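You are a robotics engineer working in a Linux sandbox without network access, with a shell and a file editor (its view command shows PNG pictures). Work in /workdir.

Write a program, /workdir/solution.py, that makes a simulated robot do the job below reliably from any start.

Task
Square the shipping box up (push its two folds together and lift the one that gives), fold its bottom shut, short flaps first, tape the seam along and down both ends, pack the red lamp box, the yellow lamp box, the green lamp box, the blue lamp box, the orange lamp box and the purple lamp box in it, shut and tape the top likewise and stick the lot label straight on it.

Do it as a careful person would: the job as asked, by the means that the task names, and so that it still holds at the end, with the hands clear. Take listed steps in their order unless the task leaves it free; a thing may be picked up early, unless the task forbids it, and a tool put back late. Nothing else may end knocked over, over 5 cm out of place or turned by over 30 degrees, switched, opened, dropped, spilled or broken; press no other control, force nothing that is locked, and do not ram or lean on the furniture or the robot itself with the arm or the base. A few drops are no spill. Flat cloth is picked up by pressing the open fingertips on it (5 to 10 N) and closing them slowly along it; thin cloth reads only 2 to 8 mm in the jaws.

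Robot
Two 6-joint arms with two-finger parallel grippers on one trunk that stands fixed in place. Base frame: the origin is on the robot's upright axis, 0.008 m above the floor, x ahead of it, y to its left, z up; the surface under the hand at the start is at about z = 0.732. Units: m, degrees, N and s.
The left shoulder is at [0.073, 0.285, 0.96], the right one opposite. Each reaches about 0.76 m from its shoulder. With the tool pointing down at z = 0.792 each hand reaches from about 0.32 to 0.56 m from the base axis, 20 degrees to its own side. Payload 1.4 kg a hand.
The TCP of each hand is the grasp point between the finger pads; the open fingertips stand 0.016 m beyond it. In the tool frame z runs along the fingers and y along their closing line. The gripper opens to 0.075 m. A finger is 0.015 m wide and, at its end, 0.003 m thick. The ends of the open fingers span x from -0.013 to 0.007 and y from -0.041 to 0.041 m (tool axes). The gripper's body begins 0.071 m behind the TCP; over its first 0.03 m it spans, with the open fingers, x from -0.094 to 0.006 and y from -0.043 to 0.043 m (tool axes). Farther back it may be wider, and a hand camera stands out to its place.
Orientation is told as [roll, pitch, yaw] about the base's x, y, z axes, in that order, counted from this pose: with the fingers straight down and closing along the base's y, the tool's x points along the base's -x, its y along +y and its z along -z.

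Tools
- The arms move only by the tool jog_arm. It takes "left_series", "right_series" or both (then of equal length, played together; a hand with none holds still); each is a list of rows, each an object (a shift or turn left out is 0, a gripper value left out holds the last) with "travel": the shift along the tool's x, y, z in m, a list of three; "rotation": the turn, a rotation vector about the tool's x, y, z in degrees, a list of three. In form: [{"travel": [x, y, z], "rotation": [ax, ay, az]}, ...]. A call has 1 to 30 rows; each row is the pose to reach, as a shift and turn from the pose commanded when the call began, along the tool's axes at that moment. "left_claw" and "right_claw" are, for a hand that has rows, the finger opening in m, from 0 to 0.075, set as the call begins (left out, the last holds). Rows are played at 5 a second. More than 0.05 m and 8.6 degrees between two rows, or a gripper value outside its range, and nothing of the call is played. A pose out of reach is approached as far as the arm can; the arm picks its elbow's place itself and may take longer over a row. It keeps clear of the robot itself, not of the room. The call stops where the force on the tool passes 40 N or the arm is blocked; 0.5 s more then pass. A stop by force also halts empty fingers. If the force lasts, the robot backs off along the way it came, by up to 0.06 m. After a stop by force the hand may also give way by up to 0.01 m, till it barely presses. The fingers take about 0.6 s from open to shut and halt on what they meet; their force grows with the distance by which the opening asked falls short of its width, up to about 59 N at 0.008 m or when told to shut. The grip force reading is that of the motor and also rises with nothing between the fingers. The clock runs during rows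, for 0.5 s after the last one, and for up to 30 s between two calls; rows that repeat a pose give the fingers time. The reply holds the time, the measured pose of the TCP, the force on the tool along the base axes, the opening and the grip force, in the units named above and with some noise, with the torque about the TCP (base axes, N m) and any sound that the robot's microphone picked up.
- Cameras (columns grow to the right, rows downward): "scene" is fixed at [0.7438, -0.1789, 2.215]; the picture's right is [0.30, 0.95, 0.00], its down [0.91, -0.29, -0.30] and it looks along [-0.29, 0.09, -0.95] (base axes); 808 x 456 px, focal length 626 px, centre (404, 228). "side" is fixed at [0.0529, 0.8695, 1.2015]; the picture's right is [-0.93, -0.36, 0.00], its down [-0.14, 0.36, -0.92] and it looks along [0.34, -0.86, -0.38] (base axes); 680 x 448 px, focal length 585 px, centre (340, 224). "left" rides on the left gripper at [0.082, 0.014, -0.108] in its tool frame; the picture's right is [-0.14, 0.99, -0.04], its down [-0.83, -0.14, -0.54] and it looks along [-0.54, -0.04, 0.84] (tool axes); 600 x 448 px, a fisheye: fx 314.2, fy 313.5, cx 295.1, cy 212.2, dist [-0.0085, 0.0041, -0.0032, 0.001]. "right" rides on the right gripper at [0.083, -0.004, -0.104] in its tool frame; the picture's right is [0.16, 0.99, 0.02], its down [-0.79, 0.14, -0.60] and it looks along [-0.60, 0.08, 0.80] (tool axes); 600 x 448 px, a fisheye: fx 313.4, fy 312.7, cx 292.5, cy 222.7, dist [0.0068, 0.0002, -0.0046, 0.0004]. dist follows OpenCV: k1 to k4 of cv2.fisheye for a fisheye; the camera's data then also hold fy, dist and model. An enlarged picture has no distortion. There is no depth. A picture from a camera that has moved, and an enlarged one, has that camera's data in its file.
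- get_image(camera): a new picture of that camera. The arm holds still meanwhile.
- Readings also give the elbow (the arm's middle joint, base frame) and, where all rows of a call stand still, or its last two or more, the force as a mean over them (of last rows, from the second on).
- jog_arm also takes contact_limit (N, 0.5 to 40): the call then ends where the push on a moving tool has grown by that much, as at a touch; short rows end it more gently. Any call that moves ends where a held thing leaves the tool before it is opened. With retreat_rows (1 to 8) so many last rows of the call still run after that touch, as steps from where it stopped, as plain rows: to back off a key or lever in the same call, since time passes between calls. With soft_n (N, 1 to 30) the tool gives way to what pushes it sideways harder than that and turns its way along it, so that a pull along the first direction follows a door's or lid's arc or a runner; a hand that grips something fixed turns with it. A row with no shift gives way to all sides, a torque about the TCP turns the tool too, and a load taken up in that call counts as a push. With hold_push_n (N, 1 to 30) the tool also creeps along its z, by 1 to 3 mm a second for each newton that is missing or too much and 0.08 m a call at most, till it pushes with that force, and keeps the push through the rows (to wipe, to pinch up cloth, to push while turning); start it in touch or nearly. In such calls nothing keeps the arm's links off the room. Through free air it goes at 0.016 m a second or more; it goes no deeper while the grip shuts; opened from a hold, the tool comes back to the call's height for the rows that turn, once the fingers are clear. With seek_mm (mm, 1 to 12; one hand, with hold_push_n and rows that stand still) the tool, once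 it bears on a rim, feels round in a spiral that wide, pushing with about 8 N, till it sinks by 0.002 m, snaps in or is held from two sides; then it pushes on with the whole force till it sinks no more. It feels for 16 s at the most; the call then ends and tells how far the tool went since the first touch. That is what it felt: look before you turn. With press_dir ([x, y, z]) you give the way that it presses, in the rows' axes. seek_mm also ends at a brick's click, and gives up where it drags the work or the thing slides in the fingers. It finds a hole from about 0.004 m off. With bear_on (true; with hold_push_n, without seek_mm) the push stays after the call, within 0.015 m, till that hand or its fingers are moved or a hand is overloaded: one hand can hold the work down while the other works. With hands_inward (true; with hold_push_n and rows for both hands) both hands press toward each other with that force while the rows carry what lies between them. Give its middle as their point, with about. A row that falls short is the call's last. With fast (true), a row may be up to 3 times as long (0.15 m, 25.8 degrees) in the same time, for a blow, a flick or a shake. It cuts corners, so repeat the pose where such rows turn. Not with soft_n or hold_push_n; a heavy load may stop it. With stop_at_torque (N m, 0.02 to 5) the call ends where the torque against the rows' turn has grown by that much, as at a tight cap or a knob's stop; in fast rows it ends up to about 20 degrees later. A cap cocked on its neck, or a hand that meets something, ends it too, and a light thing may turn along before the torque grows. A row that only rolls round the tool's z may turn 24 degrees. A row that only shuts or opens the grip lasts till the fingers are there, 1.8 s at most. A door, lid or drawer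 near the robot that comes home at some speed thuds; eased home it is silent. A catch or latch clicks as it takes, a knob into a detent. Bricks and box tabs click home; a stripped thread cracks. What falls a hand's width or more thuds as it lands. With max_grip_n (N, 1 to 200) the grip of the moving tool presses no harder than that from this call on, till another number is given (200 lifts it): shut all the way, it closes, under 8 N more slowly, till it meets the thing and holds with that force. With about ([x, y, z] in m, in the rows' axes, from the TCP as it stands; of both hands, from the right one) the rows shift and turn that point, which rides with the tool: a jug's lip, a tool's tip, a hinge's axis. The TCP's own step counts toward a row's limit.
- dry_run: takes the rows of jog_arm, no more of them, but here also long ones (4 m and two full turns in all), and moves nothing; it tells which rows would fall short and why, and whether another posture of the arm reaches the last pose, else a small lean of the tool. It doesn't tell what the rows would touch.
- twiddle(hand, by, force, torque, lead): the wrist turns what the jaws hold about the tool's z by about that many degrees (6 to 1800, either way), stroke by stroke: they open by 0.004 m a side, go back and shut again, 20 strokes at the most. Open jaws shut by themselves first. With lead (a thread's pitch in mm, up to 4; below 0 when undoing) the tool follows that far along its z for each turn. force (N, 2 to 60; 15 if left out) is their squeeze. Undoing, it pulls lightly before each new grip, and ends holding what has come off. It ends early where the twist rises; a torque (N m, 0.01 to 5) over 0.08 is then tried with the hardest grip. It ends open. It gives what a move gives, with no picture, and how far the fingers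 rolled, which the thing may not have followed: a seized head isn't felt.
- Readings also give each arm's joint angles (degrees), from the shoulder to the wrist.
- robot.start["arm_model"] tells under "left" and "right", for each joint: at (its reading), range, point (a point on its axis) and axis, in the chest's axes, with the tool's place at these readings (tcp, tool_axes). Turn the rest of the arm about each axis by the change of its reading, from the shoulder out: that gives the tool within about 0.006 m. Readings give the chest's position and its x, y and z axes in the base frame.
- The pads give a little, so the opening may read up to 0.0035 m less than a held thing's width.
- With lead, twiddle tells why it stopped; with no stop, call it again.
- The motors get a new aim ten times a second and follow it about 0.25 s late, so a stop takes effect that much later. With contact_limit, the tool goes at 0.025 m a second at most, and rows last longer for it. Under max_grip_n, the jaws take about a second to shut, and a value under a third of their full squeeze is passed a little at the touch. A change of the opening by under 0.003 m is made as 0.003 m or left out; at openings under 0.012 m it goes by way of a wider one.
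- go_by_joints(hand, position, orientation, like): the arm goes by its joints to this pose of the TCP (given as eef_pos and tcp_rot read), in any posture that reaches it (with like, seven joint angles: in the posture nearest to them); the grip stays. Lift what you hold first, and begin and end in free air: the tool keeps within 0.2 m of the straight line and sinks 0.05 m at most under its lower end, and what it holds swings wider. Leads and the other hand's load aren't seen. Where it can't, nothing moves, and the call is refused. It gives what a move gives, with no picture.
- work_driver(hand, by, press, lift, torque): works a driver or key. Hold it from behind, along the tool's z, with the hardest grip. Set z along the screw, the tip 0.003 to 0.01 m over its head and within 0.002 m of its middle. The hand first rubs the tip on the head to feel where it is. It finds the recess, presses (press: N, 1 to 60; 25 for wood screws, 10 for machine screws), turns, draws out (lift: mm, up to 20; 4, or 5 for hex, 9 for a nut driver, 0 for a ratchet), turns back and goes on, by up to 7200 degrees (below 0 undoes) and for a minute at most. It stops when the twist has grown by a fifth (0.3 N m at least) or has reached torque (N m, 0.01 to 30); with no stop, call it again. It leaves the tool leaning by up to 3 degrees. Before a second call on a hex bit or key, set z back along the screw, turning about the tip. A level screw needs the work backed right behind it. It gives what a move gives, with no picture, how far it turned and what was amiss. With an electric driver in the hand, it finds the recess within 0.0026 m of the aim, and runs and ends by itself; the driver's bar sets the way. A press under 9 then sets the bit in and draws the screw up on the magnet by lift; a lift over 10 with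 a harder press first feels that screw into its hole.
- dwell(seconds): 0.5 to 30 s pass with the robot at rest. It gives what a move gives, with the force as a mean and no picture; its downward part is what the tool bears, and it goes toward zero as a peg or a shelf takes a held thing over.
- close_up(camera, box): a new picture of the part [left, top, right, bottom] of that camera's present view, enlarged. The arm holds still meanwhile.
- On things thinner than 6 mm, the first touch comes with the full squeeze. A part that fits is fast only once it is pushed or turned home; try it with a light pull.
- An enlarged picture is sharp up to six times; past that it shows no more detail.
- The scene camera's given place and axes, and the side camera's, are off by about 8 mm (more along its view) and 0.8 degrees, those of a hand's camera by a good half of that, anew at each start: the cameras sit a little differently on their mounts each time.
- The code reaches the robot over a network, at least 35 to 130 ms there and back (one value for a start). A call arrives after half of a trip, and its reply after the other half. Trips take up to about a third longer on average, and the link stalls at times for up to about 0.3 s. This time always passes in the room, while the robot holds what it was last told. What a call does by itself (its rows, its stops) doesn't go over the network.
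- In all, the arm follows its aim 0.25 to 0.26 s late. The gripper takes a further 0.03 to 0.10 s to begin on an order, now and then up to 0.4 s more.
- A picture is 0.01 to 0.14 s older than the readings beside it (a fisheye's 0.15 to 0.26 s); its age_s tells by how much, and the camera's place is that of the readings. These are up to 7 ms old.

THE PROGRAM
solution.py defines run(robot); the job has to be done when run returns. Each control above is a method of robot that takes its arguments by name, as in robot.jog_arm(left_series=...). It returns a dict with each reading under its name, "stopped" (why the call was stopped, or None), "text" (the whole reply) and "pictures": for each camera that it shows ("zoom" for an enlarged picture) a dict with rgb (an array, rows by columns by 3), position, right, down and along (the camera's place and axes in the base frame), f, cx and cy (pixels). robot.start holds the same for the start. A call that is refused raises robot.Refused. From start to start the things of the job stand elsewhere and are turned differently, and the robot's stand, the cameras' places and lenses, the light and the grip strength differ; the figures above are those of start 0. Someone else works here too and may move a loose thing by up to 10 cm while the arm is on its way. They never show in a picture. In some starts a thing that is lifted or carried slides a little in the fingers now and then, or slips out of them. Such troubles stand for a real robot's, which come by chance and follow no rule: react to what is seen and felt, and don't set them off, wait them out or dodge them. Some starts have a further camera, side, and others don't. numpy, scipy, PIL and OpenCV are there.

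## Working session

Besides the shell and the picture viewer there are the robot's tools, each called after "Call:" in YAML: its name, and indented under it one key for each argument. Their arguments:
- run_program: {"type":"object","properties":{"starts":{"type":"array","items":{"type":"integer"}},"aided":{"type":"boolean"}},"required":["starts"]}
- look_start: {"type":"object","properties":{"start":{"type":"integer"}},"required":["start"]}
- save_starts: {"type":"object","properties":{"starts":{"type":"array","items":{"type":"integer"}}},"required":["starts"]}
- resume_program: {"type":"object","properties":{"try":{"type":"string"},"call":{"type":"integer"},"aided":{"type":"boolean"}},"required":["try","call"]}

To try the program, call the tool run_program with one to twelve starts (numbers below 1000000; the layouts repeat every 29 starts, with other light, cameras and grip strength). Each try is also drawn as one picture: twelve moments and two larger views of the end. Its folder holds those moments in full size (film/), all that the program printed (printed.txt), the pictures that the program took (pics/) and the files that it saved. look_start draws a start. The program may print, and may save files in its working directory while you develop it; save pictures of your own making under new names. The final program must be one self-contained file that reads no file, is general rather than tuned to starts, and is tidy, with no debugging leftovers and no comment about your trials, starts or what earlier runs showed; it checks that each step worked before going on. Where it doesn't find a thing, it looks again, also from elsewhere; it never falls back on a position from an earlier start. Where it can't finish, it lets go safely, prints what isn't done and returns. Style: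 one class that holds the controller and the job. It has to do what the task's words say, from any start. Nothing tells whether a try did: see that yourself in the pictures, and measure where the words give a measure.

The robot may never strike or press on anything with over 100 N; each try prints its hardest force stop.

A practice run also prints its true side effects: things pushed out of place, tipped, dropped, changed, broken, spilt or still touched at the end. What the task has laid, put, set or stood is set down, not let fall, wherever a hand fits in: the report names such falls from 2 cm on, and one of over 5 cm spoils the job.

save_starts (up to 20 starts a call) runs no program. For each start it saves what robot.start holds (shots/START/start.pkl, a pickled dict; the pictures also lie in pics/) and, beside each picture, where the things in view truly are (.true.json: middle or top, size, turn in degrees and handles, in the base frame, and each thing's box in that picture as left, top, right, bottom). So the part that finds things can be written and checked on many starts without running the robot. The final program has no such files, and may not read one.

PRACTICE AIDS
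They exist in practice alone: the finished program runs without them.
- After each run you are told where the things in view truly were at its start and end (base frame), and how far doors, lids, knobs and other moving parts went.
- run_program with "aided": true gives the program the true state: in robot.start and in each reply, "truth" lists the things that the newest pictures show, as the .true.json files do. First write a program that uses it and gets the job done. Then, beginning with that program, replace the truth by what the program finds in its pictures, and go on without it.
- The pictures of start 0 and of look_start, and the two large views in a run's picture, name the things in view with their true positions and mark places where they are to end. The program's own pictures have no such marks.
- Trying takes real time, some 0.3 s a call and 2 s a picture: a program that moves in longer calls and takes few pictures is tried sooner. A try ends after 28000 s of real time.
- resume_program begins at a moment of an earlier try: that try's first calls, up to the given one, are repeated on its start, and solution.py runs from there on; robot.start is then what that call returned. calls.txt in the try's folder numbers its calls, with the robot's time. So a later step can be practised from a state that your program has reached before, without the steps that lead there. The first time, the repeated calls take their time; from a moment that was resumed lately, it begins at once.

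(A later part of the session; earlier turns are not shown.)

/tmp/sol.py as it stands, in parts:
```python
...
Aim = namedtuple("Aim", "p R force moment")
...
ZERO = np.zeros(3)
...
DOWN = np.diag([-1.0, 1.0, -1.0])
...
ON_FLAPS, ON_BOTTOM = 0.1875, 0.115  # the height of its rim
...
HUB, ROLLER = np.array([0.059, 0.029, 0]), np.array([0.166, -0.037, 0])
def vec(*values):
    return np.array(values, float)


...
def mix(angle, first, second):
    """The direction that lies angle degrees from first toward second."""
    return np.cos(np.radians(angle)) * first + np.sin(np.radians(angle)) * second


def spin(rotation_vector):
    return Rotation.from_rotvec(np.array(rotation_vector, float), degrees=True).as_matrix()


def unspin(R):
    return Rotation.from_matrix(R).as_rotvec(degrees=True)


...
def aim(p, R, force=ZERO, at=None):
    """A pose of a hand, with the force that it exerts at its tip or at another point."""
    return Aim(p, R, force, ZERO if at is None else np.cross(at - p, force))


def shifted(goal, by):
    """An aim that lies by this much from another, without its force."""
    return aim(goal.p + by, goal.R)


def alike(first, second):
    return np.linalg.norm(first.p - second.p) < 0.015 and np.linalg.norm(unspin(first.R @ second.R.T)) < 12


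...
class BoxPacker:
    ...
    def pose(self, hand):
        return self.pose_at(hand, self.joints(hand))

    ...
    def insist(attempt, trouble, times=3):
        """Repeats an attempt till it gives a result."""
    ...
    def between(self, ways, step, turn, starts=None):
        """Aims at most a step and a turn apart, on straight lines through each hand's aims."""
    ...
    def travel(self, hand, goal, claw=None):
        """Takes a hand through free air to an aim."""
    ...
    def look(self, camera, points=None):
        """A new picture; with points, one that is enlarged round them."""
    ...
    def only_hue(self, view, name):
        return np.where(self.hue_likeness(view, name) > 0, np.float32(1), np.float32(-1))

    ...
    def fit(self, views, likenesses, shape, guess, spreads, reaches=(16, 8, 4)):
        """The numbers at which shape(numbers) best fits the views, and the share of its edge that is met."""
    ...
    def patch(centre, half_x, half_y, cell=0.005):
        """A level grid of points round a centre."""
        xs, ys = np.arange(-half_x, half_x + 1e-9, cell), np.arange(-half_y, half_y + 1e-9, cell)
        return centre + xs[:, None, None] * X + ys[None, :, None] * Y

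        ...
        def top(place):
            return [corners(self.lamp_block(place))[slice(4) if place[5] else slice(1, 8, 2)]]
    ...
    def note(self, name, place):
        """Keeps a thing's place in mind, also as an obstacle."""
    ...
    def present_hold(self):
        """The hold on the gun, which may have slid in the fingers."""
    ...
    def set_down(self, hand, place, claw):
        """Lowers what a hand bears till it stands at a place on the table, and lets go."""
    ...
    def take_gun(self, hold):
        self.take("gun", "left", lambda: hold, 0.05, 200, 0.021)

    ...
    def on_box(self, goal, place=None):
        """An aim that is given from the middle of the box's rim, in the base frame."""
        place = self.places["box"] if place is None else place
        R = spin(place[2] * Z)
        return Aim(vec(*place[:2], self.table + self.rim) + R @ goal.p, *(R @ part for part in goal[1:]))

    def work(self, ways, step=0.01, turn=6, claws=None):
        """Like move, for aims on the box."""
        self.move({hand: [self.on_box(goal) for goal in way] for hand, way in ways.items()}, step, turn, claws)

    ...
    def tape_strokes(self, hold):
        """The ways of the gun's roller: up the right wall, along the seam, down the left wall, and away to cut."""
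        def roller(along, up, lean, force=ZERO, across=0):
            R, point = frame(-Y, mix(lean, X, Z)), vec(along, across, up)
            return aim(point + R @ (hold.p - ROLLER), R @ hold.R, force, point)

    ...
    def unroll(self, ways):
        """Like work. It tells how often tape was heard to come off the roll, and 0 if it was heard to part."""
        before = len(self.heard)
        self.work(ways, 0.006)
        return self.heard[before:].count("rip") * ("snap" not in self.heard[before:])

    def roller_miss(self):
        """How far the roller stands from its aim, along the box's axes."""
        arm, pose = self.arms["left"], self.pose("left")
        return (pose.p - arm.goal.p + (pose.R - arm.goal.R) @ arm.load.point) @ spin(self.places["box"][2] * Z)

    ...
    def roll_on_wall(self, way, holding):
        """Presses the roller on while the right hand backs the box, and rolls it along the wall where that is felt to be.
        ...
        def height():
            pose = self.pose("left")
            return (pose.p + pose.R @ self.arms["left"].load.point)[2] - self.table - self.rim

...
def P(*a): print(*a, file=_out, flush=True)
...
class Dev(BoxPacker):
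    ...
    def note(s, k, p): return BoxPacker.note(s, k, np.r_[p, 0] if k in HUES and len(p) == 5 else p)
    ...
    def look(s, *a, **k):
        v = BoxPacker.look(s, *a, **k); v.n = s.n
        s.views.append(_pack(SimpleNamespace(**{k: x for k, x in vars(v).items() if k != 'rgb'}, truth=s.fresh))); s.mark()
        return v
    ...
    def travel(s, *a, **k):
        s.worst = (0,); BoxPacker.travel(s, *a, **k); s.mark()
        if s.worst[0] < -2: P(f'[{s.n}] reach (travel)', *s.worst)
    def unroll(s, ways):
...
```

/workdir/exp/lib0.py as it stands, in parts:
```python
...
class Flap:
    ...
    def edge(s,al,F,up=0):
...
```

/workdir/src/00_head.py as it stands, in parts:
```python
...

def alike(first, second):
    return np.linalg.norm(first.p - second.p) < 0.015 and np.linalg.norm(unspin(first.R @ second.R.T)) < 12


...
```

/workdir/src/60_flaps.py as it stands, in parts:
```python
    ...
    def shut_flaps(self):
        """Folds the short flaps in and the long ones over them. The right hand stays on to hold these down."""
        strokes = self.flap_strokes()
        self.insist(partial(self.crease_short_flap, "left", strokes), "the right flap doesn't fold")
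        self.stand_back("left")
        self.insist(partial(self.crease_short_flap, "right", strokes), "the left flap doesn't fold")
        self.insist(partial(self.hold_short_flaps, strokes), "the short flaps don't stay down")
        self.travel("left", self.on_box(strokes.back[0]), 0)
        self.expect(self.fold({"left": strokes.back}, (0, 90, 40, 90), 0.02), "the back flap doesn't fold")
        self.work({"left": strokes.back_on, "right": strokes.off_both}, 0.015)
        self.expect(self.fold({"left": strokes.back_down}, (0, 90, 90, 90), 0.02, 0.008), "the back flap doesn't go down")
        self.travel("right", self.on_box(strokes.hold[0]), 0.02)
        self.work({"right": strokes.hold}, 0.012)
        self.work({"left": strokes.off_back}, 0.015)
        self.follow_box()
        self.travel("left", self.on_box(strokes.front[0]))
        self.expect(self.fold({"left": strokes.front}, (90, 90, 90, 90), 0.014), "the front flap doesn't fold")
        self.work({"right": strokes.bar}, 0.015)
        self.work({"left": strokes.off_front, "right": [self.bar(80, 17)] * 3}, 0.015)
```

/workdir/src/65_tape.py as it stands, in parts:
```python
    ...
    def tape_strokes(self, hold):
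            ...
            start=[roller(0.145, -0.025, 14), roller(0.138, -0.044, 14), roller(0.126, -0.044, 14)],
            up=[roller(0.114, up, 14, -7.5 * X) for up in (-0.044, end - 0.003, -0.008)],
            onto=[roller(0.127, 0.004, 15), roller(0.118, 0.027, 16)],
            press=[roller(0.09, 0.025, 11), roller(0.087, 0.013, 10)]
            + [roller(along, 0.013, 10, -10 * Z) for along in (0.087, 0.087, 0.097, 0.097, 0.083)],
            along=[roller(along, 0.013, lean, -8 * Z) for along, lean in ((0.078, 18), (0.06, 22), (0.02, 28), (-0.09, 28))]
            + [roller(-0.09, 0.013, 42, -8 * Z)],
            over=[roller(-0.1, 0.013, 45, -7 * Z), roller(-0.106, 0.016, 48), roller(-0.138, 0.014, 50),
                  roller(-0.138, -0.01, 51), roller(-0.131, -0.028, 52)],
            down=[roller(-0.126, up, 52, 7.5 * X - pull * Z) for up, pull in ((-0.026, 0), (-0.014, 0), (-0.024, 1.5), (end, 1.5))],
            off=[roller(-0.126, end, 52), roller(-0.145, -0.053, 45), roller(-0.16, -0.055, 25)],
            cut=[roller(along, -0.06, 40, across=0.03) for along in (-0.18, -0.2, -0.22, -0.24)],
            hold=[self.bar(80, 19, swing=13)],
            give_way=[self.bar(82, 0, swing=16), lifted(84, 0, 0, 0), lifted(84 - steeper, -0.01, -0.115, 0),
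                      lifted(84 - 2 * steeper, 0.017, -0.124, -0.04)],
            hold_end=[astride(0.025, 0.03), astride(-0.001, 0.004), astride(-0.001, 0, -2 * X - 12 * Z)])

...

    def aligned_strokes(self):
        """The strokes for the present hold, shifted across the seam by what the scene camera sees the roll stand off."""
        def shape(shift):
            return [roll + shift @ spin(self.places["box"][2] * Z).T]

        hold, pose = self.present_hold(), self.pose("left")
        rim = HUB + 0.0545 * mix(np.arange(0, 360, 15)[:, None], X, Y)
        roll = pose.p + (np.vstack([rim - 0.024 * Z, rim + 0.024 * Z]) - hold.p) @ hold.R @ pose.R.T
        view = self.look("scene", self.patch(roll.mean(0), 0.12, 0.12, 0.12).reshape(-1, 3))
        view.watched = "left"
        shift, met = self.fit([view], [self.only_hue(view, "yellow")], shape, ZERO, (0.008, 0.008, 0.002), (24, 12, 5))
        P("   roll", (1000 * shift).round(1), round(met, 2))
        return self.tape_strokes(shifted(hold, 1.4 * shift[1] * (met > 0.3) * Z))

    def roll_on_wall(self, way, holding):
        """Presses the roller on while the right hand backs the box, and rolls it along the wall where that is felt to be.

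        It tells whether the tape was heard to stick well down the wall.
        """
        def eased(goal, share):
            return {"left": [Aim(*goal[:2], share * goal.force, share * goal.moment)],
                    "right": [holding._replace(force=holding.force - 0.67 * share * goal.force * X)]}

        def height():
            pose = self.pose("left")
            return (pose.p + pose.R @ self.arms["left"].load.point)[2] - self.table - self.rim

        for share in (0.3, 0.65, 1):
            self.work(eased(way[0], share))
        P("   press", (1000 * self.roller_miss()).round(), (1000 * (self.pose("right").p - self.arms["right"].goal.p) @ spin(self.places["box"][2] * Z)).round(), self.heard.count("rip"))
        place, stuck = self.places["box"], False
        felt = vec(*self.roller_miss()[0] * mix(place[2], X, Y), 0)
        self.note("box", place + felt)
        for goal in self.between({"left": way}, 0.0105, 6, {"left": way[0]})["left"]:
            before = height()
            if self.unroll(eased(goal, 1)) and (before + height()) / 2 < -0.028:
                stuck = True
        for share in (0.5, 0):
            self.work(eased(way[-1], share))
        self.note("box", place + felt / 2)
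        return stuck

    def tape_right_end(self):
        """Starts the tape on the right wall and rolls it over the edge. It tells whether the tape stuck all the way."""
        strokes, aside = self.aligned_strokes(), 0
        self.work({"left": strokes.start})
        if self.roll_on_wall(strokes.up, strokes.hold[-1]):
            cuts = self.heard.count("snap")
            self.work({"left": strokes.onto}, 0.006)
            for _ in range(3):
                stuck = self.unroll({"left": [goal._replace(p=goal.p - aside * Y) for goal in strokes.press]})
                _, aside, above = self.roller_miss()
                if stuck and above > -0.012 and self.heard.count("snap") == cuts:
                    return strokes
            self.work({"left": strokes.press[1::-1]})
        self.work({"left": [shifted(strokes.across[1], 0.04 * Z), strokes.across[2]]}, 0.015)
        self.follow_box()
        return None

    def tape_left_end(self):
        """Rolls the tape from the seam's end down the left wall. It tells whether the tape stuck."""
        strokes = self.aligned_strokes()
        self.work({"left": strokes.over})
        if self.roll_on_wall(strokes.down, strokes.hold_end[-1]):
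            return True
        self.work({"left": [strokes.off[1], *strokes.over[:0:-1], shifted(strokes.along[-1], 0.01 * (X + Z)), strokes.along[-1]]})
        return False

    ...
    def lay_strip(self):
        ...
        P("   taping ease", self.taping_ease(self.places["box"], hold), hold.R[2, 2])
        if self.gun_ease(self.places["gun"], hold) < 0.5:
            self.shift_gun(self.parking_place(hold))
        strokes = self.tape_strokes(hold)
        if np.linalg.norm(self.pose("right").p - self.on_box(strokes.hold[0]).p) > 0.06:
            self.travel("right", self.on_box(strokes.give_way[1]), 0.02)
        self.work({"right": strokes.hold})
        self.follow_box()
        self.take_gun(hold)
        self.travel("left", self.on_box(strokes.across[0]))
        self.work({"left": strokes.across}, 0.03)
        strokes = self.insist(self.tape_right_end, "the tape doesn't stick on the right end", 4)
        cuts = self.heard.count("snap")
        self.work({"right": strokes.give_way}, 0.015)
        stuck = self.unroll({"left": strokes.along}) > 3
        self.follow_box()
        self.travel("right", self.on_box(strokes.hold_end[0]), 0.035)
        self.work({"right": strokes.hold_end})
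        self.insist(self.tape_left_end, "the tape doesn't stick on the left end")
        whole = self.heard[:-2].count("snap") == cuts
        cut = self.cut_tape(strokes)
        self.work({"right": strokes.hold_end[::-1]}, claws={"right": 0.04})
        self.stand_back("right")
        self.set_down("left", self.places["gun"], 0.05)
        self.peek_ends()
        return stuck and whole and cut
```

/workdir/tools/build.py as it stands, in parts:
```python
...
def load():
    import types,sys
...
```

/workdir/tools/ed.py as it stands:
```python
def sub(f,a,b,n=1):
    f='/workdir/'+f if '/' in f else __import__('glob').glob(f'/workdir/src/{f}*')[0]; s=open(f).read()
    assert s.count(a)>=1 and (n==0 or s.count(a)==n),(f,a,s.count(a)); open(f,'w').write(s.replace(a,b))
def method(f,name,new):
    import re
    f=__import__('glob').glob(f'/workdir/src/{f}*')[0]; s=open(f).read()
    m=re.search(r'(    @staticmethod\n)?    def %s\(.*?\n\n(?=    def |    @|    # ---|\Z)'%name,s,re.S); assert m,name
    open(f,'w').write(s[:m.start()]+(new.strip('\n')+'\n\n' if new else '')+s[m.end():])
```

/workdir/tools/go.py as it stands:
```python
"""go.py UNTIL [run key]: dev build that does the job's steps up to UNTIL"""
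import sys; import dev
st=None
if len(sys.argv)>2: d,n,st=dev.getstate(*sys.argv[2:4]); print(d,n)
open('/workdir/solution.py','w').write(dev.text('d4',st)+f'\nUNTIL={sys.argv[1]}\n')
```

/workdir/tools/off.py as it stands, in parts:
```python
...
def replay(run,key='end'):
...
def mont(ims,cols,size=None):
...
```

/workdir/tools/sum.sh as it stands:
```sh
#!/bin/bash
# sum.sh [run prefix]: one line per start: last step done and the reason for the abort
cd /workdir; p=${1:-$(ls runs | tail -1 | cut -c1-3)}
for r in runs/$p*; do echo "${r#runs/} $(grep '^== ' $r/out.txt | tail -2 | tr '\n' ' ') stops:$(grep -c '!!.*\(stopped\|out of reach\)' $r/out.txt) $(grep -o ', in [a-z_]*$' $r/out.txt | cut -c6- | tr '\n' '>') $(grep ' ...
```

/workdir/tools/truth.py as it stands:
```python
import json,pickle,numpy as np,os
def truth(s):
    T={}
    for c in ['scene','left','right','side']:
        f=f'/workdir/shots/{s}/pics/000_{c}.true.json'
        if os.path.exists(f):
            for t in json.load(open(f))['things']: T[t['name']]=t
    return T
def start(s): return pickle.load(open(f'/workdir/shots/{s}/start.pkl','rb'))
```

```bash
cd /workdir; bash tools/sum.sh; grep -H "AGAIN\|FALLEN" runs/122_*/out.txt | sed 's/runs.//; s/.out.txt//' | cut -c1-150; sed -n '/== .* s16/,$p' runs/122_start126/out.txt | cut -c1-170 | head -24;  sed -n '/== .* s17/,$p' runs/122_start134/out.txt | cut -c1-170 | head -10
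```

```text
122_start116 == [614] t=1168.1 s19 == [614] t=1168.1 end  stops:0  
122_start121 == [548] t=1104.8 s19 == [548] t=1104.8 end  stops:0  
122_start122 == [533] t=1067.0 s19 == [533] t=1067.0 end  stops:0  
122_start123 == [543] t=1077.1 s19 == [543] t=1077.1 end  stops:1  
122_start126 == [442] t=865.1 s16 == [533] t=984.4 end  stops:0 run>main>see_through>insist>lay_strip>insist> RuntimeError: the tape doesn't stick on the right end
122_start127 == [589] t=1199.5 s19 == [589] t=1199.5 end  stops:1  
122_start129 == [546] t=1082.6 s19 == [546] t=1082.6 end  stops:2  
122_start131 == [553] t=1092.5 s19 == [553] t=1092.5 end  stops:3  
122_start133 == [535] t=1047.0 s19 == [535] t=1047.0 end  stops:0  
122_start134 == [495] t=1014.5 s16 == [708] t=1395.0 end  stops:2 run>main>see_through>insist> RuntimeError: the tape doesn't go on in one piece
122_start139 == [556] t=1148.7 s19 == [556] t=1148.7 end  stops:0  
122_start144 == [530] t=1059.5 s19 == [530] t=1059.5 end  stops:0  
122_start116:   AGAIN: the tape doesn't stick on the left end
122_start116:   AGAIN: the tape doesn't go on in one piece
122_start121:   AGAIN: the tape doesn't stick on the right end
122_start126:   AGAIN: the tape doesn't stick on the right end
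122_start126:   AGAIN: the tape doesn't stick on the right end
122_start126:   AGAIN: the tape doesn't stick on the right end
122_start126:   AGAIN: the tape doesn't stick on the right end
122_start127:   FALLEN ('left', 'gun') [0.5615 0.317  0.803 ]
122_start127:   AGAIN: the carton doesn't open
122_start131:   FALLEN ('left', 'gun') [0.4418 0.5287 0.8134]
122_start134:   AGAIN: the tape doesn't go on in one piece
122_start134:   AGAIN: the tape doesn't go on in one piece
122_start134:   AGAIN: the tape doesn't go on in one piece
122_start134:   AGAIN: the tape doesn't go on in one piece
== [442] t=865.1 s16
   done: fold its top shut cpu 2
   box [  0.442   0.052 -65.987  91.721  89.796  90.153  90.     90.   ] 1.01
   taping ease 0.48171908855977347 -0.8660254037844387
   box [  0.443   0.053 -65.795  91.954  89.723  90.085  90.     90.   ] 1.0
[455] reach (travel) -122.3 left [ 12.  42.  14. 133. 121. -83.]
   seat [ 0.0102 -0.0001  0.     -0.1445 -4.3754  0.1197] 0.77
   roll [-1.3  3.3 -0.3] 0.4
[460] reach -14.6 left [ 49.  61.  14.  75. 139.  59.]
   press [-6.  5.  4.] [ 4. -5. -8.] 15
 -42 -48R -40R -31 -21R -14 3R[474] reach -15.3 left [ 48.  55.  14.  82. 139.  57.]
 11[475] reach -15.5 left [ 47.  55.  14.  82. 139.  57.]
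 11[476] reach -15.4 left [ 47.  55.  14.  82. 139.  57.]
 11[477] reach -13.0 left [ 47.  54.  14.  83. 139.  57.]
[478] !! heard: snap
   box [  0.443   0.052 -65.821  91.861  89.736  90.145  90.     90.   ] 0.98
   AGAIN: the tape doesn't stick on the right end
   seat [ 0.017  -0.0003  0.0001 -0.1125 -9.6835 -0.4277] 0.76
   roll [-1.8  3.9  0.2] 0.33
[483] reach -20.2 left [ 47.  59.  14.  78. 133.  59.]
   press [-7.  7.  4.] [ 4. -5. -8.] 19
 -41 -49 -41 -30 -23 -13 7[495] !! heard: snap
   box [  0.443   0.052 -65.873  91.926  89.751  90.104  90.     90.   ] 1.02
   AGAIN: the tape doesn't stick on the right end
```

```bash
cd /workdir; sed -n '/== .* s16/,$p' runs/122_start126/out.txt | cut -c1-170 | sed -n '25,42p' | grep -v "box \["; echo; sed -n '/== .* s5/,/== .* s6/p' runs/122_start126/out.txt | cut -c1-170 | grep -v "box \[" ; echo ----; sed -n '/== .* s16/,$p' runs/122_start134/out.txt | cut -c1-170 | grep -v "box \[\|reach (travel" | head -42
```

```text
   seat [  0.0177  -0.0004   0.0001   0.0214 -13.1981  -1.0963] 0.76
   roll [-1.6  0.9  0. ] 0.31
[501] reach -23.8 left [ 45.  59.  14.  79. 129.  59.]
   press [-6.  5.  4.] [ 3. -5. -8.] 20
 -41 -49 -40 -32 -22 -14[511] reach -13.0 left [ 44.  56.  14.  81. 128.  57.]
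 -9[512] reach -13.0 left [ 44.  56.  14.  81. 128.  57.]
[513] reach -13.1 left [ 44.  56.  14.  81. 128.  57.]
[514] reach -9.1 left [ 43.  52.  18.  79. 127.  58.]
   AGAIN: the tape doesn't stick on the right end
   seat [  0.0179  -0.0005   0.0001   0.0489 -14.0824  -0.9425] 0.79
   roll [-1.8  0.7  0. ] 0.36
[519] reach -24.4 left [ 45.  59.  14.  79. 128.  59.]
   press [-7.  5.  3.] [ 3. -5. -8.] 20
 -43 -50 -39 -31 -21 -14[529] reach -13.5 left [ 43.  55.  14.  82. 127.  57.]
 -3[530] reach -13.5 left [ 43.  55.  14.  82. 127.  57.]
[531] reach -13.5 left [ 43.  55.  14.  82. 127.  57.]
[532] reach -13.1 left [ 43.  54.  14.  81. 126.  57.]

== [188] t=378.4 s5
   done: fold its bottom shut cpu 2
   taping ease 0.600291290970071 -0.9271838545667874
   seat [ 0.      0.0002 -0.0001  0.0545  0.2182  0.1242] 1.0
[216] reach (travel) -158.1 left [ 10.  37.  14. 137. 113. -85.]
   seat [ 0.0007  0.0002  0.     -0.115  -1.3047 -0.3844] 0.86
   roll [ 0.9  1.8 -0.8] 0.53
[221] reach -13.2 left [ 54.  57.  14.  65. 145.  47.]
   press [-6.  4.  4.] [ 3. -2. -6.] 1
 -41 -44 -45 -46 -39R -32 -23 -14R -5[236] reach -5.4 left [ 53.  46.  21.  65. 143.  46.]
[237] reach -13.9 left [ 53.  51.  14.  71. 145.  43.]
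   seat [ 0.     -0.0002 -0.      0.086  -1.0423  0.1591] 0.8
   roll [ 5.1  1.3 -0.9] 0.55
   press [-2.  6.  5.] [-2. -5. -1.] 11
 -21 -17R -12 -20 -31R -39 -47R -56[264] !! heard: snap
[267] reach (travel) -101.9 left [ 10.  44.  14. 130. 113. -84.]
   seat [ 0.0004  0.0001  0.0001 -0.1201 -0.4549  0.6099] 0.74

== [273] t=522.9 s6
----
== [495] t=1014.5 s16
   done: fold its top shut cpu 2
   taping ease 0.47250976989692833 -0.8660254037844387
   seat [ 0.0003 -0.0001 -0.0001 -0.0935 -0.1907 -0.082 ] 0.77
   roll [-2.6 -1.1 -0.2] 0.86
   press [-3. -1.  1.] [ 5. -5. -8.] 24
   seat [-0.0001 -0.     -0.0001 -0.0566  1.0578 -0.2707] 0.6
   roll [12.9 -0.2  0.1] 0.47
[540] !! heard: snap, rip
   press [ 1. -1.  2.] [-2. -6. -3.] 34
 -25 -23 -18 -27 -36R -45[548] !! heard: snap, rip
 -54SR[549] !! stopped in row 1 (right hand): the held thing left the tool; the commanded pose is now the measured one
[556] !! heard: snap
   seat [ 0.0003  0.0002 -0.0001 -0.0129  1.2865  0.3501] 0.84
   AGAIN: the tape doesn't go on in one piece
   taping ease 0.47145553873916884 -0.8660254037844387
   seat [ 0.0003 -0.0002 -0.0001 -0.0825 -0.2051 -0.1596] 0.73
   roll [-2.6 -1.  -0.2] 0.83
   press [-4. -1.  1.] [-5. -6. -9.] 37
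   seat [-0.0002  0.     -0.0001 -0.0741  1.026  -0.2494] 0.64
   roll [13.1 -0.2  0.2] 0.46
[612] !! heard: snap, rip
   press [ 1. -0.  2.] [-2. -6. -3.] 47
 -24 -23 -18 -28 -38R -46[620] !! heard: snap, rip
 -55SR[623] !! stopped in row 4 (right hand): the held thing left the tool; the commanded pose is now the measured one
[629] !! heard: snap
   seat [ 0.0005 -0.     -0.0001 -0.0021 -0.9366  0.0054] 0.77
   AGAIN: the tape doesn't go on in one piece
   taping ease 0.4730448760423016 -0.8660254037844387
   seat [ 0.0002 -0.0002 -0.0001 -0.0904 -0.0971  0.0773] 0.76
   roll [-1.8 -1.2 -0.3] 0.86
   press [-4. -2. -1.] [-2. -4. -9.] 50
   seat [-0.0002 -0.     -0.0001 -0.0605  0.5085  0.0303] 0.6
   roll [12.9 -0.3  0.2] 0.41
[684] !! heard: snap, rip
   press [ 1. -1.  1.] [-2. -6. -3.] 60
 -26 -24 -19 -31 -38R -47[693] !! heard: snap, rip
 -55SR[699] !! heard: snap
   seat [ 0.0002 -0.     -0.0001 -0.0681  0.7227  0.9456] 0.86
   AGAIN: the tape doesn't go on in one piece
ABORT Traceback (most recent call last):
  File "solution.py", line 2176, in run
```

```bash
cd /workdir; for r in runs/122_* runs/120_*; do echo -n "${r#runs/} "; grep -h " roll \|taping ease" $r/out.txt | sed 's/ *roll//; s/taping ease \([-0-9]*\.[0-9][0-9]\)[0-9]* -0.\([0-9][0-9]\)[0-9]*/|\1,\2/; s/  */ /g' | tr '\n' ' ' | cut -c1-190; echo; done | grep '\['
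```

```text
122_start116  |-0.00,97  [ 1.3 -3. 0.3] 0.56  [ 4.2 -4.3 -1.2] 0.62  [ 3.3 -3.8 -1.2] 0.61  |0.00,97  [ 1.5 -1.9 0.3] 0.55  [ 4.3 -2.6 -1.3] 0.62  |0.88,86  [-0. 4.3 -0.2] 0.65  [ 5.9 2.6 -1.1] 0.65 
122_start121  |0.06,95  [-2.7 -2.7 0.2] 0.68  [-2.5 -2.2 0.3] 0.68  [-2.1 1.3 -1.3] 0.97  |0.66,86  [-2.7 5.4 0.4] 0.64  [ 0. 8.9 -1.5] 0.97 
122_start122  |0.19,95  [-2. -9.8 -0.1] 0.67  [-0.4 -5.2 -2.1] 0.97  |0.33,86  [-1.9 -2.6 -0.1] 0.49  [ 3.1 1. -2.2] 0.97 
122_start123  |0.95,95  [-2.5 -8.2 -0.4] 0.71  [ 0.2 -4.5 -0.4] 0.78  |0.64,86  [-2.4 -2.4 -0.1] 1.0  [ 1.9 3. -0.9] 0.82 
122_start126  |0.60,92  [ 0.9 1.8 -0.8] 0.53  [ 5.1 1.3 -0.9] 0.55  |0.48,86  [-1.3 3.3 -0.3] 0.4  [-1.8 3.9 0.2] 0.33  [-1.6 0.9 0. ] 0.31  [-1.8 0.7 0. ] 0.36 
122_start127  |0.23,95  [-2.4 -0.9 -0.2] 0.61  [-0. 2.1 -0.1] 0.38  |0.48,86  [-4.4 3.7 0.1] 0.77  [ 5. 6.3 -0.8] 0.78 
122_start129  |-19.19,97  [-3.6 -8.8 0.2] 0.73  [-3.2 -5.7 -0.4] 0.97  |0.10,86  [-3.8 -3.7 -0. ] 0.66  [-0.1 -2.5 -0.3] 0.97 
122_start131  |0.10,95  |0.15,95  [-1. -1.8 0.3] 0.66  [ 0.6 0.8 -3. ] 0.86  |0.37,89  [-2.1 -4. -0.1] 0.59  [ 1.2 -1.9 -2.7] 0.82 
122_start133  |0.57,95  [-0.6 -1.8 -0. ] 0.68  [ 2. 1.3 -2.3] 0.9  |0.29,89  [-1.6 -4. -0.1] 0.56  [ 1.5 -2.4 -1.2] 0.85 
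122_start134  |0.69,92  [-0.7 -6.5 -0.2] 0.77  [ 4.6 -5.9 -0.2] 0.47  |0.70,92  [-0.2 -5.6 -0.1] 0.73  [ 3.9 -5.1 -0.2] 0.51  |0.47,86  [-2.6 -1.1 -0.2] 0.86  [12.9 -0.2 0.1] 0.47  |0.47,86  [-2.6 -1. -0
122_start139  |-21.08,97  [-1.1 -4.7 0.2] 0.87  [ 1.2 -2.2 0.2] 0.87  |0.62,86  [-2.1 -3.1 0.5] 0.68  [ 2.2 -1. 0.3] 0.91 
122_start144  |-0.16,97  [ 1.7 -0.6 -0.4] 0.85  [ 3.5 0. -0.4] 0.74  |0.04,86  [ 1.8 -0.8 0.1] 0.86  [ 5.8 0.2 -0.9] 0.73 
120_start12  |0.69,92  [ 1.9 -8.1 -0.2] 0.67  [ 1.5 -1.2 -1.4] 0.97  |0.31,86  [ 1.2 -1.2 0. ] 0.48  [ 2.3 3.7 -1.1] 0.97 
120_start14  |0.92,95  [-3.1 -3.5 0.6] 0.72  [-0.6 0. -1.6] 0.97  |0.47,86  [-2.5 0.3 0.1] 0.56  [ 3.3 3.7 -2.1] 0.92 
120_start20  |0.28,97  [-3.8 -0.2 -0.3] 0.67  [-1.7 -2.4 0.1] 0.41  |0.68,86  [-4.6 0.5 -0.1] 0.9  [-1. 0.3 0.1] 0.51 
120_start22  |0.70,92  [ 2.9 -6.2 0.1] 0.55  [ 6. -5.6 -1. ] 0.61  |0.71,86  [ 1.8 2.4 -0.1] 0.49  [ 5.9 3.5 -1.5] 0.61 
120_start26  |0.53,92  [ 0.6 -6.8 0.1] 1.0  [ 4.1 -2.6 -0.5] 0.69  |0.28,86  [-1.7 5.1 0. ] 0.64  [ 3.8 -0.2 -0.8] 0.64 
120_start3  |0.81,89  [-4.4 -4. -1.2] 0.53  [ 2.9 -2.9 -0.8] 0.66  |0.75,86  [-4.7 0.6 -0.7] 0.63  [ 2.7 0.8 -0.8] 0.65 
120_start4  |-0.12,97  [-1.4 -0.7 -0.2] 0.64  [ 3.2 -6.2 -0.8] 0.8  |0.72,86  [-3. -0.6 -0.1] 0.77  [ 4.2 -0.9 -0.6] 0.76 
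120_start8  |0.86,95  [-4.4 -0.7 -0.2] 0.52  [ 1.2 -1.4 -0.9] 0.63  |0.65,89  [-5.6 -2.5 -0.2] 0.49  [ 1.9 -2.6 -1.2] 0.7 
```

```bash
cd /workdir/tools; cat > views.py <<'E'
"""views.py RUN from to [camera]: the program's pictures between two calls"""
import sys,warnings; warnings.simplefilter('ignore')
from off import *
b,V=replay(sys.argv[1]); ims=[]
for v in V:
    if int(sys.argv[2])<=v.n<=int(sys.argv[3]) and (len(sys.argv)<5 or v.camera==sys.argv[4]):
        im=v.rgb[...,::-1].copy(); cv2.putText(im,f'{v.n} {v.camera}',(5,30),0,1,(0,255,255),2); ims.append(im)
mont(ims,3 if len(ims)>4 else 2,(640,400) if len(ims)<10 else (480,300))
E
../py views.py 122_start134 505 560
```

```text
(no output)
```

View /workdir/view/a.png

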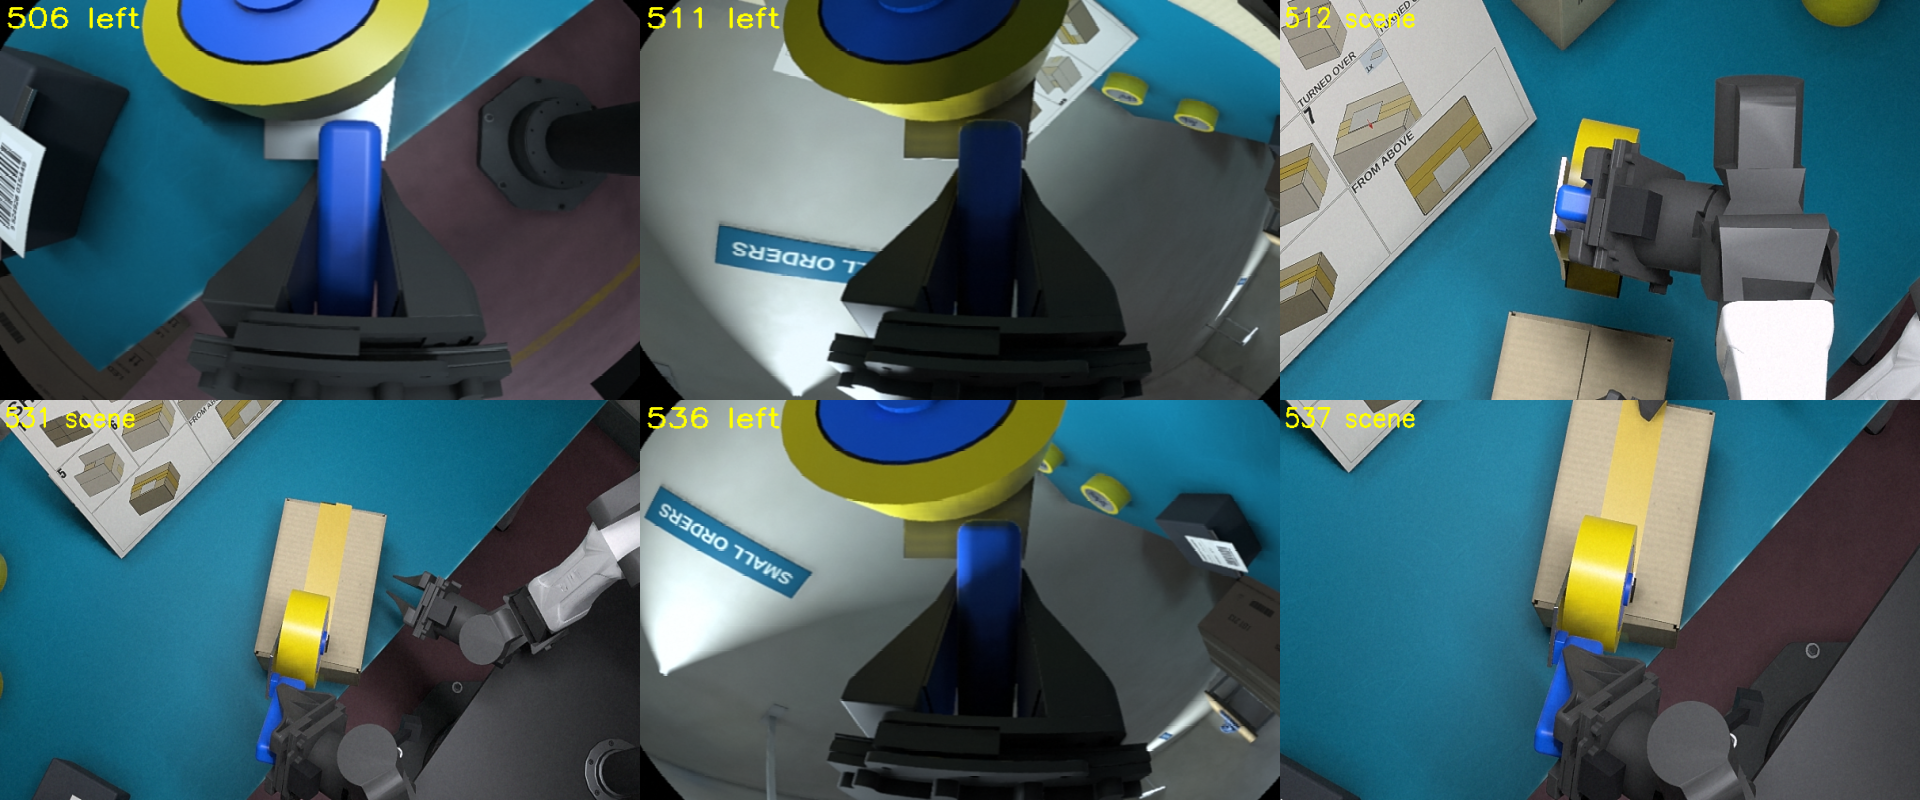

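```bash
cd /workdir/tools; cat > /tmp/c38.py <<'E'
import sys,glob,warnings; warnings.simplefilter('ignore'); sys.path.insert(0,'/workdir/tools')
from off import *
for d in sorted(sum((glob.glob(f'/workdir/runs/{r}_*') for r in sys.argv[1:]),[])):
    L=pickle.load(open(d+'/log.pkl','rb'))['states']; prev=None; line=''
    for n in sorted(k for k in L if isinstance(k,int)):
        st=pickle.loads(zlib.decompress(L[n]))
        ld=st['arms']['left'][1]['load']
        if not ld or ld[1]['name']!='gun' or 'box' not in st['places']: prev=len(st['heard']); continue
        b=Dev(SimpleNamespace(start={}),st); a=b.arms['left']; R=spin(b.places['box'][2]*Z); p=b.pose('left')
        x=(p.p+p.R@a.load.point-b.on_box(aim(ZERO,DOWN)).p)@R; f=a.goal.force@R; h=''.join(w[0].upper() for w in b.heard[prev:]); prev=len(b.heard)
        if f[2]<-7 and x[0]<-.07: top=(round(x[2]*1000-13,1),round(x[0]*1000))
        if f[0]>.1: line+=f' {x[2]*1000:.0f}{h}'
        elif line: print(d[-12:],'B' if b.rim==ON_FLAPS else 'T',top[0],top[1],line); line=''
E
../py /tmp/c38.py 122 120 | sed 's/ -[0-9]* -[0-9]*$//' | sort -k3 -n
```

```text
/120_start12 B -9.6 -98  -27R -25 -23 -22R -17 -12 -27R -31 -39 -48R
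/120_start12 T -9.2 -97  -25R -24 -23 -23 -21 -16 -26R -34 -42 -51R -53
/120_start22 T -8.1 -99  -26R -25 -24 -24 -20R -15 -26R -35 -44R -52 -62SR
/120_start20 T -7.9 -95  -22R -21 -20 -34R -28 -21 -27 -35 -43R
/120_start26 T -7.9 -100  -24R -23 -23 -22 -18R -14 -22R -31 -40 -47R -49
122_start144 B -7.7 -98  -25R -24 -21 -22 -20 -15R -26R -32 -43R -52
/120_start26 B -7.4 -99  -23R -22 -21 -21 -18R -12 -23R -32 -41 -50R
122_start127 B -7.3 -94  -21R -19 -18 -20R -19 -14R -24R -34 -44R -52
122_start127 T -7.3 -96  -23R -22R -21 -21 -19R -15 -25R -35 -44R
122_start126 B -7.1 -96  -23R -22 -21 -21 -17R -12 -20 -31R -39 -47R
122_start144 T -7.0 -97  -28R -27 -24 -23 -20 -15R -24R -32 -41R
/120_start14 B -6.9 -95  -20R -19 -18 -19R -18 -13 -26R -33 -42R -50
122_start131 T -6.7 -97  -21 -21R -19 -20 -18R -13 -24R -31 -41R -49 -61SR
/120_start20 B -6.6 -96  -21R -20 -18 -21 -18 -13R -24R -34 -42R -51
/120_start22 B -6.5 -97  -27R -25 -34R -32 -23 -15R -24 -33 -43R -50
122_start123 T -6.5 -97  -24R -23 -22 -22 -20 -15R -25R -34 -43R
122_start131 B -6.4 -93  -20R -18 -17 -18R -16 -12 -23R -32 -41R -50
122_start129 B -6.3 -95  -20 -19R -17 -19 -18 -14 -21 -30 -38R -47
122_start133 T -6.3 -96  -23R -22 -21 -21 -19 -14R -21R -32 -41R
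s/120_start3 T -6.0 -94  -25R -24 -23 -23 -19R -14 -23R -32 -40R
122_start123 B -5.8 -94  -23 -22R -21 -20 -19 -13R -24 -34 -42R -51
/120_start14 T -5.7 -95  -25 -24R -22 -22 -19 -14R -25R -33 -43R
122_start139 T -5.7 -97  -23R -21 -20R -20R -17 -12 -21R -30 -41R
s/120_start8 T -5.7 -95  -24R -23 -22 -22 -19R -14 -22R -32 -41R
122_start129 T -5.6 -95  -22R -21 -20 -21 -19 -14R -23 -33 -41R
122_start139 B -5.4 -94  -23R -21 -19 -19 -18 -12R -29 -35R -42 -49
s/120_start4 T -5.2 -95  -24R -23 -21 -21 -18 -14R -25 -34 -42R
122_start122 B -5.1 -93  -19R -18 -17 -20 -18 -12R -23 -29 -39R -48
122_start121 T -5.0 -94  -22R -21 -20 -22 -19 -15 -28 -35R -43
122_start133 B -4.7 -93  -22R -20 -19 -20 -18 -14R -27 -34 -43R -52
s/120_start4 B -4.7 -94  -24R -22 -19 -18 -15 -12R -22 -31 -40R -49
122_start121 B -4.6 -93  -20R -18 -17 -17 -13 -9R -23R -31 -40R -49
s/120_start3 B -4.5 -93  -23R -22 -20 -20 -18R -13 -19R -28 -36 -46R
122_start122 T -4.0 -94  -24R -24 -23 -23 -21 -17 -25 -34 -43R
s/120_start8 B -3.9 -94  -20R -20 -17 -18 -15 -10R -22R -31 -41R -51
122_start134 T -3.6 -94  -28 -26SR -24 -25 -23 -18 -27 -36R -45 -54SR -65
122_start134 T -3.3 -94  -28SR -27 -25 -26 -24 -19 -31 -38R -47 -55SR -56
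122_start134 B -3.2 -97  -26R -25 -24 -24 -22 -16 -25 -36R -44 -53
122_start134 T -3.1 -94  -27 -26SR -24 -24 -23 -18 -28 -38R -46 -55SR -55
122_start116 T -2.6 -92  -23R -22 -21 -21 -18 -13R -23 -32 -41R
122_start134 B -2.5 -96  -25SR -25 -23 -24 -21 -16 -27 -37R -46 -54
122_start116 B -1.0 -91  -24 -22 -20 -21 -19 -14R -21 -32R -40 -49
122_start116 B -0.4 -90  -24 -22R -20 -21 -19 -14 -25 -34R -42 -51
122_start116 B 0.0 -94  -25R -24 -23 -23 -20 -16 -26 -34R -41 -50
```

```bash
cd /workdir/tools; cat > /tmp/e.py <<'E'
import sys; sys.path.insert(0,'/workdir/tools')
from ed import *
sub('65','roller(-0.131, -0.028, 52)]','roller(-0.131, -0.025, 52)]')
sub('65','((-0.026, 0), (-0.014, 0), (-0.024, 1.5), (end, 1.5))','((-0.023, 0), (-0.014, 0), (-0.024, 1.5), (end, 1.5))')
method('65','aligned_strokes','''    def roller_height(self):
        pose = self.pose("left")
        return (pose.p + pose.R @ self.arms["left"].load.point)[2] - self.table - self.rim

    def aligned_strokes(self, up=0):
        """The strokes for the present hold: shifted up, and across the seam by what the scene camera sees the roll stand off."""
        def shape(shift):
            return [roll + shift @ spin(self.places["box"][2] * Z).T]

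        load, pose = self.arms["left"].load, self.pose("left")
        rim, R = HUB + 0.0545 * mix(np.arange(0, 360, 15)[:, None], X, Y), pose.R @ load.hold.R.T
        roll = pose.p + (np.vstack([rim - 0.024 * Z, rim + 0.024 * Z]) - load.hold.p) @ R.T
        view = self.look("scene", self.patch(roll.mean(0), 0.12, 0.12, 0.12).reshape(-1, 3))
        view.watched = "left"
        shift, met = self.fit([view], [self.only_hue(view, "yellow")], shape, ZERO, (0.008, 0.008, 0.002), (24, 12, 5))
        P("   roll", (1000 * shift).round(1), round(met, 2), "up", round(1000 * up, 1))
        hold = shifted(load.hold, 1.4 * shift[1] * (met > 0.3) * Z + up * R[2])
        load.point = (ROLLER - hold.p) @ hold.R
        return self.tape_strokes(hold)
''')
sub('65','''        def height():
            pose = self.pose("left")
            return (pose.p + pose.R @ self.arms["left"].load.point)[2] - self.table - self.rim

''','')
sub('65','before = height()','before = self.roller_height()')
sub('65','(before + height()) / 2','(before + self.roller_height()) / 2')
sub('65','''    def tape_right_end(self):
        """Starts the tape on the right wall and rolls it over the edge. It tells whether the tape stuck all the way."""
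''','''    def bring_gun(self, hold):
        """Brings the gun across the box. If it has slid in the fingers, it is laid down again, and this tells False."""
        across = self.tape_strokes(hold).across
        if not self.arms["left"].load:
            self.take_gun(hold)
            self.travel("left", self.on_box(across[0]))
            self.work({"left": across}, 0.03)
        present = self.present_hold()
        if alike(present, hold, 0.004, 4):
            return True
        self.work({"left": self.tape_strokes(present).across[1::-1]}, 0.03)
        self.set_down("left", self.places["gun"], 0.05)
        return False

    def tape_right_end(self, hold):
        """Starts the tape on the right wall and rolls it over the edge. It tells whether the tape stuck all the way."""
        self.insist(partial(self.bring_gun, hold), "the tape gun keeps sliding in the fingers", 4)
''')
sub('65','self.insist(self.tape_right_end,','self.insist(partial(self.tape_right_end, hold),')
sub('65','''        self.take_gun(hold)
        self.travel("left", self.on_box(strokes.across[0]))
        self.work({"left": strokes.across}, 0.03)
        strokes =''','''        strokes =''')
sub('65','''        strokes = self.aligned_strokes()
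        self.work({"left": strokes.over})''','''        self.present_hold()
        strokes = self.aligned_strokes(np.clip(1.3 * (self.roller_height() - 0.0065), -0.005, 0.008))
        self.work({"left": strokes.over})''')
sub('00','''def alike(first, second):
    return np.linalg.norm(first.p - second.p) < 0.015 and np.linalg.norm(unspin(first.R @ second.R.T)) < 12''','''def alike(first, second, distance=0.015, angle=12):
    return np.linalg.norm(first.p - second.p) < distance and np.linalg.norm(unspin(first.R @ second.R.T)) < angle''')
E
../py /tmp/e.py; cd ..; sed -n '/== .* s2/,/== .* s3/p' runs/122_start127/out.txt | cut -c1-170; grep -h -A12 "taping ease" runs/122_start121/out.txt | grep -v "box \[" | head -12 | cut -c1-170;  grep -h '!!.*stopped' runs/122_*/out.txt | cut -c1-100
```

```text
== [104] t=171.9 s2
   done: lay the tape gun ready cpu 18
   squaring place [  0.4277   0.2084 -65.9897] 2.5828725903495235
[116] reach (travel) -11.7 right [  5.  59.  23.  98.  88. -56.]
   squaring place [  0.4404   0.1692 -70.7541] 2.662517725995709
[122] reach (travel) -14.3 left [-50.  72.  13.  86.  47. -71.]
fold -0.005
[  0.4497   0.172  -71.7655] [  0.4539   0.1605 -72.4803   7.8743]
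  [141] squared T: [0.454, 0.158, 0.736] -72.0 0 in [0.407, 0.142, 0.813] th [] lb=0
   AGAIN: the carton doesn't open
   squaring place [  0.4536   0.1777 -68.653 ] 2.636245409439915
fold 0.0017
fold -0.0019
fold -0.0008
17 0.0188
[  0.4539   0.1729 -69.164 ] [  0.4564   0.16   -71.0777  92.4998]
  [172] squared T: [0.457, 0.16, 0.736] -71.0 0 in [0.41, 0.144, 0.813] th [91.7, 88.3] bb=0 bt=0 lb=0 lt=0

== [172] t=348.9 s3
   taping ease 0.06355378247603685 -0.9563047559630355
[177] reach (travel) -167.7 left [-33.  38.  14. 120.  72. 105.]
   seat [-0.     -0.0002 -0.0001 -0.0291 -0.8592 -0.0663] 0.81
   roll [-2.7 -2.7  0.2] 0.68
   press [-2. -2.  1.] [ 6. -2. -6.] 1
 -44 -52R -54 -51 -43R -35 -27 -18R -5R[198] reach -9.6 left [ 55.  49.  16.  62. 153.  51.]
 9[199] reach -11.6 left [ 54.  50.  14.  62. 153.  50.]
 8[200] reach -10.7 left [ 55.  50.  15.  62. 153.  50.]
 9[202] !! heard: snap
   AGAIN: the tape doesn't stick on the right end
   seat [ 0.0002 -0.0002 -0.0002 -0.0467 -0.728  -0.3722] 0.8
--
 -22 -20 -15R -25R -34 -43R -51[483] !! stopped in row 1 (right hand): the held thing left the tool;
[83] !! stopped in row 4 (left hand): the held thing left the tool; the commanded pose is now the me
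 -19 -18 -14 -21 -30 -38R -47 -55[230] !! stopped in row 1 (right hand): the held thing left the too
 -21 -19 -14R -23 -33 -41R -50[485] !! stopped in row 1 (right hand): the held thing left the tool; 
[178] !! stopped in row 1 (left hand): the held thing left the tool; the commanded pose is now the m
 -18R -16 -12 -23R -32 -41R -50 -57[241] !! stopped in row 1 (right hand): the held thing left the t
 -20 -18R -13 -24R -31 -41R -49[482] !! stopped in row 1 (right hand): the held thing left the tool;
 -54SR[549] !! stopped in row 1 (right hand): the held thing left the tool; the commanded pose is no
 -55SR[623] !! stopped in row 4 (right hand): the held thing left the tool; the commanded pose is no
```

```bash
cd /workdir/tools; cat > /tmp/e.py <<'E'
import sys; sys.path.insert(0,'/workdir/tools')
from ed import *
method('65','roll_on_wall','''    def roll_on_wall(self, way, holding):
        """Presses the roller on while the right hand backs the box, and rolls it along the wall where that is felt to be.

        It tells whether the tape was heard to stick well down the wall.
        """
        def ramp(goal, shares):
            self.work({"left": [Aim(*goal[:2], share * goal.force, share * goal.moment) for share in shares],
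                       "right": [holding._replace(force=holding.force - 0.67 * share * goal.force * X) for share in shares]},
                      claws={"right": self.arms["right"].claw + 0.0035})  # so that the fingers don't wedge on the box

        ramp(way[0], (0.15, 0.3, 0.3, 0.5, 0.65, 0.8, 1, 1))
        P("   press", (1000 * self.roller_miss()).round(), (1000 * (self.pose("right").p - self.arms["right"].goal.p) @ spin(self.places["box"][2] * Z)).round(), self.heard.count("rip"))
        place, stuck = self.places["box"], False
        felt = vec(*self.roller_miss()[0] * mix(place[2], X, Y), 0)
        self.note("box", place + felt)
        for goal in self.between({"left": way}, 0.0105, 6, {"left": way[0]})["left"]:
            before = self.roller_height()
            if self.unroll({"left": [goal]}) and (before + self.roller_height()) / 2 < -0.028:
                stuck = True
        ramp(way[-1], (0.8, 0.6, 0.4, 0.2, 0))
        self.note("box", place + felt / 2)
        return stuck
''')
sub('65','self.on_box(strokes.hold_end[0]), 0.035)','self.on_box(strokes.hold_end[0]), 0.032)')
sub('65','claws={"right": 0.04})','claws={"right": 0.045})')
E
../py /tmp/e.py; ../py go.py 19
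```

```text
(no output)
```

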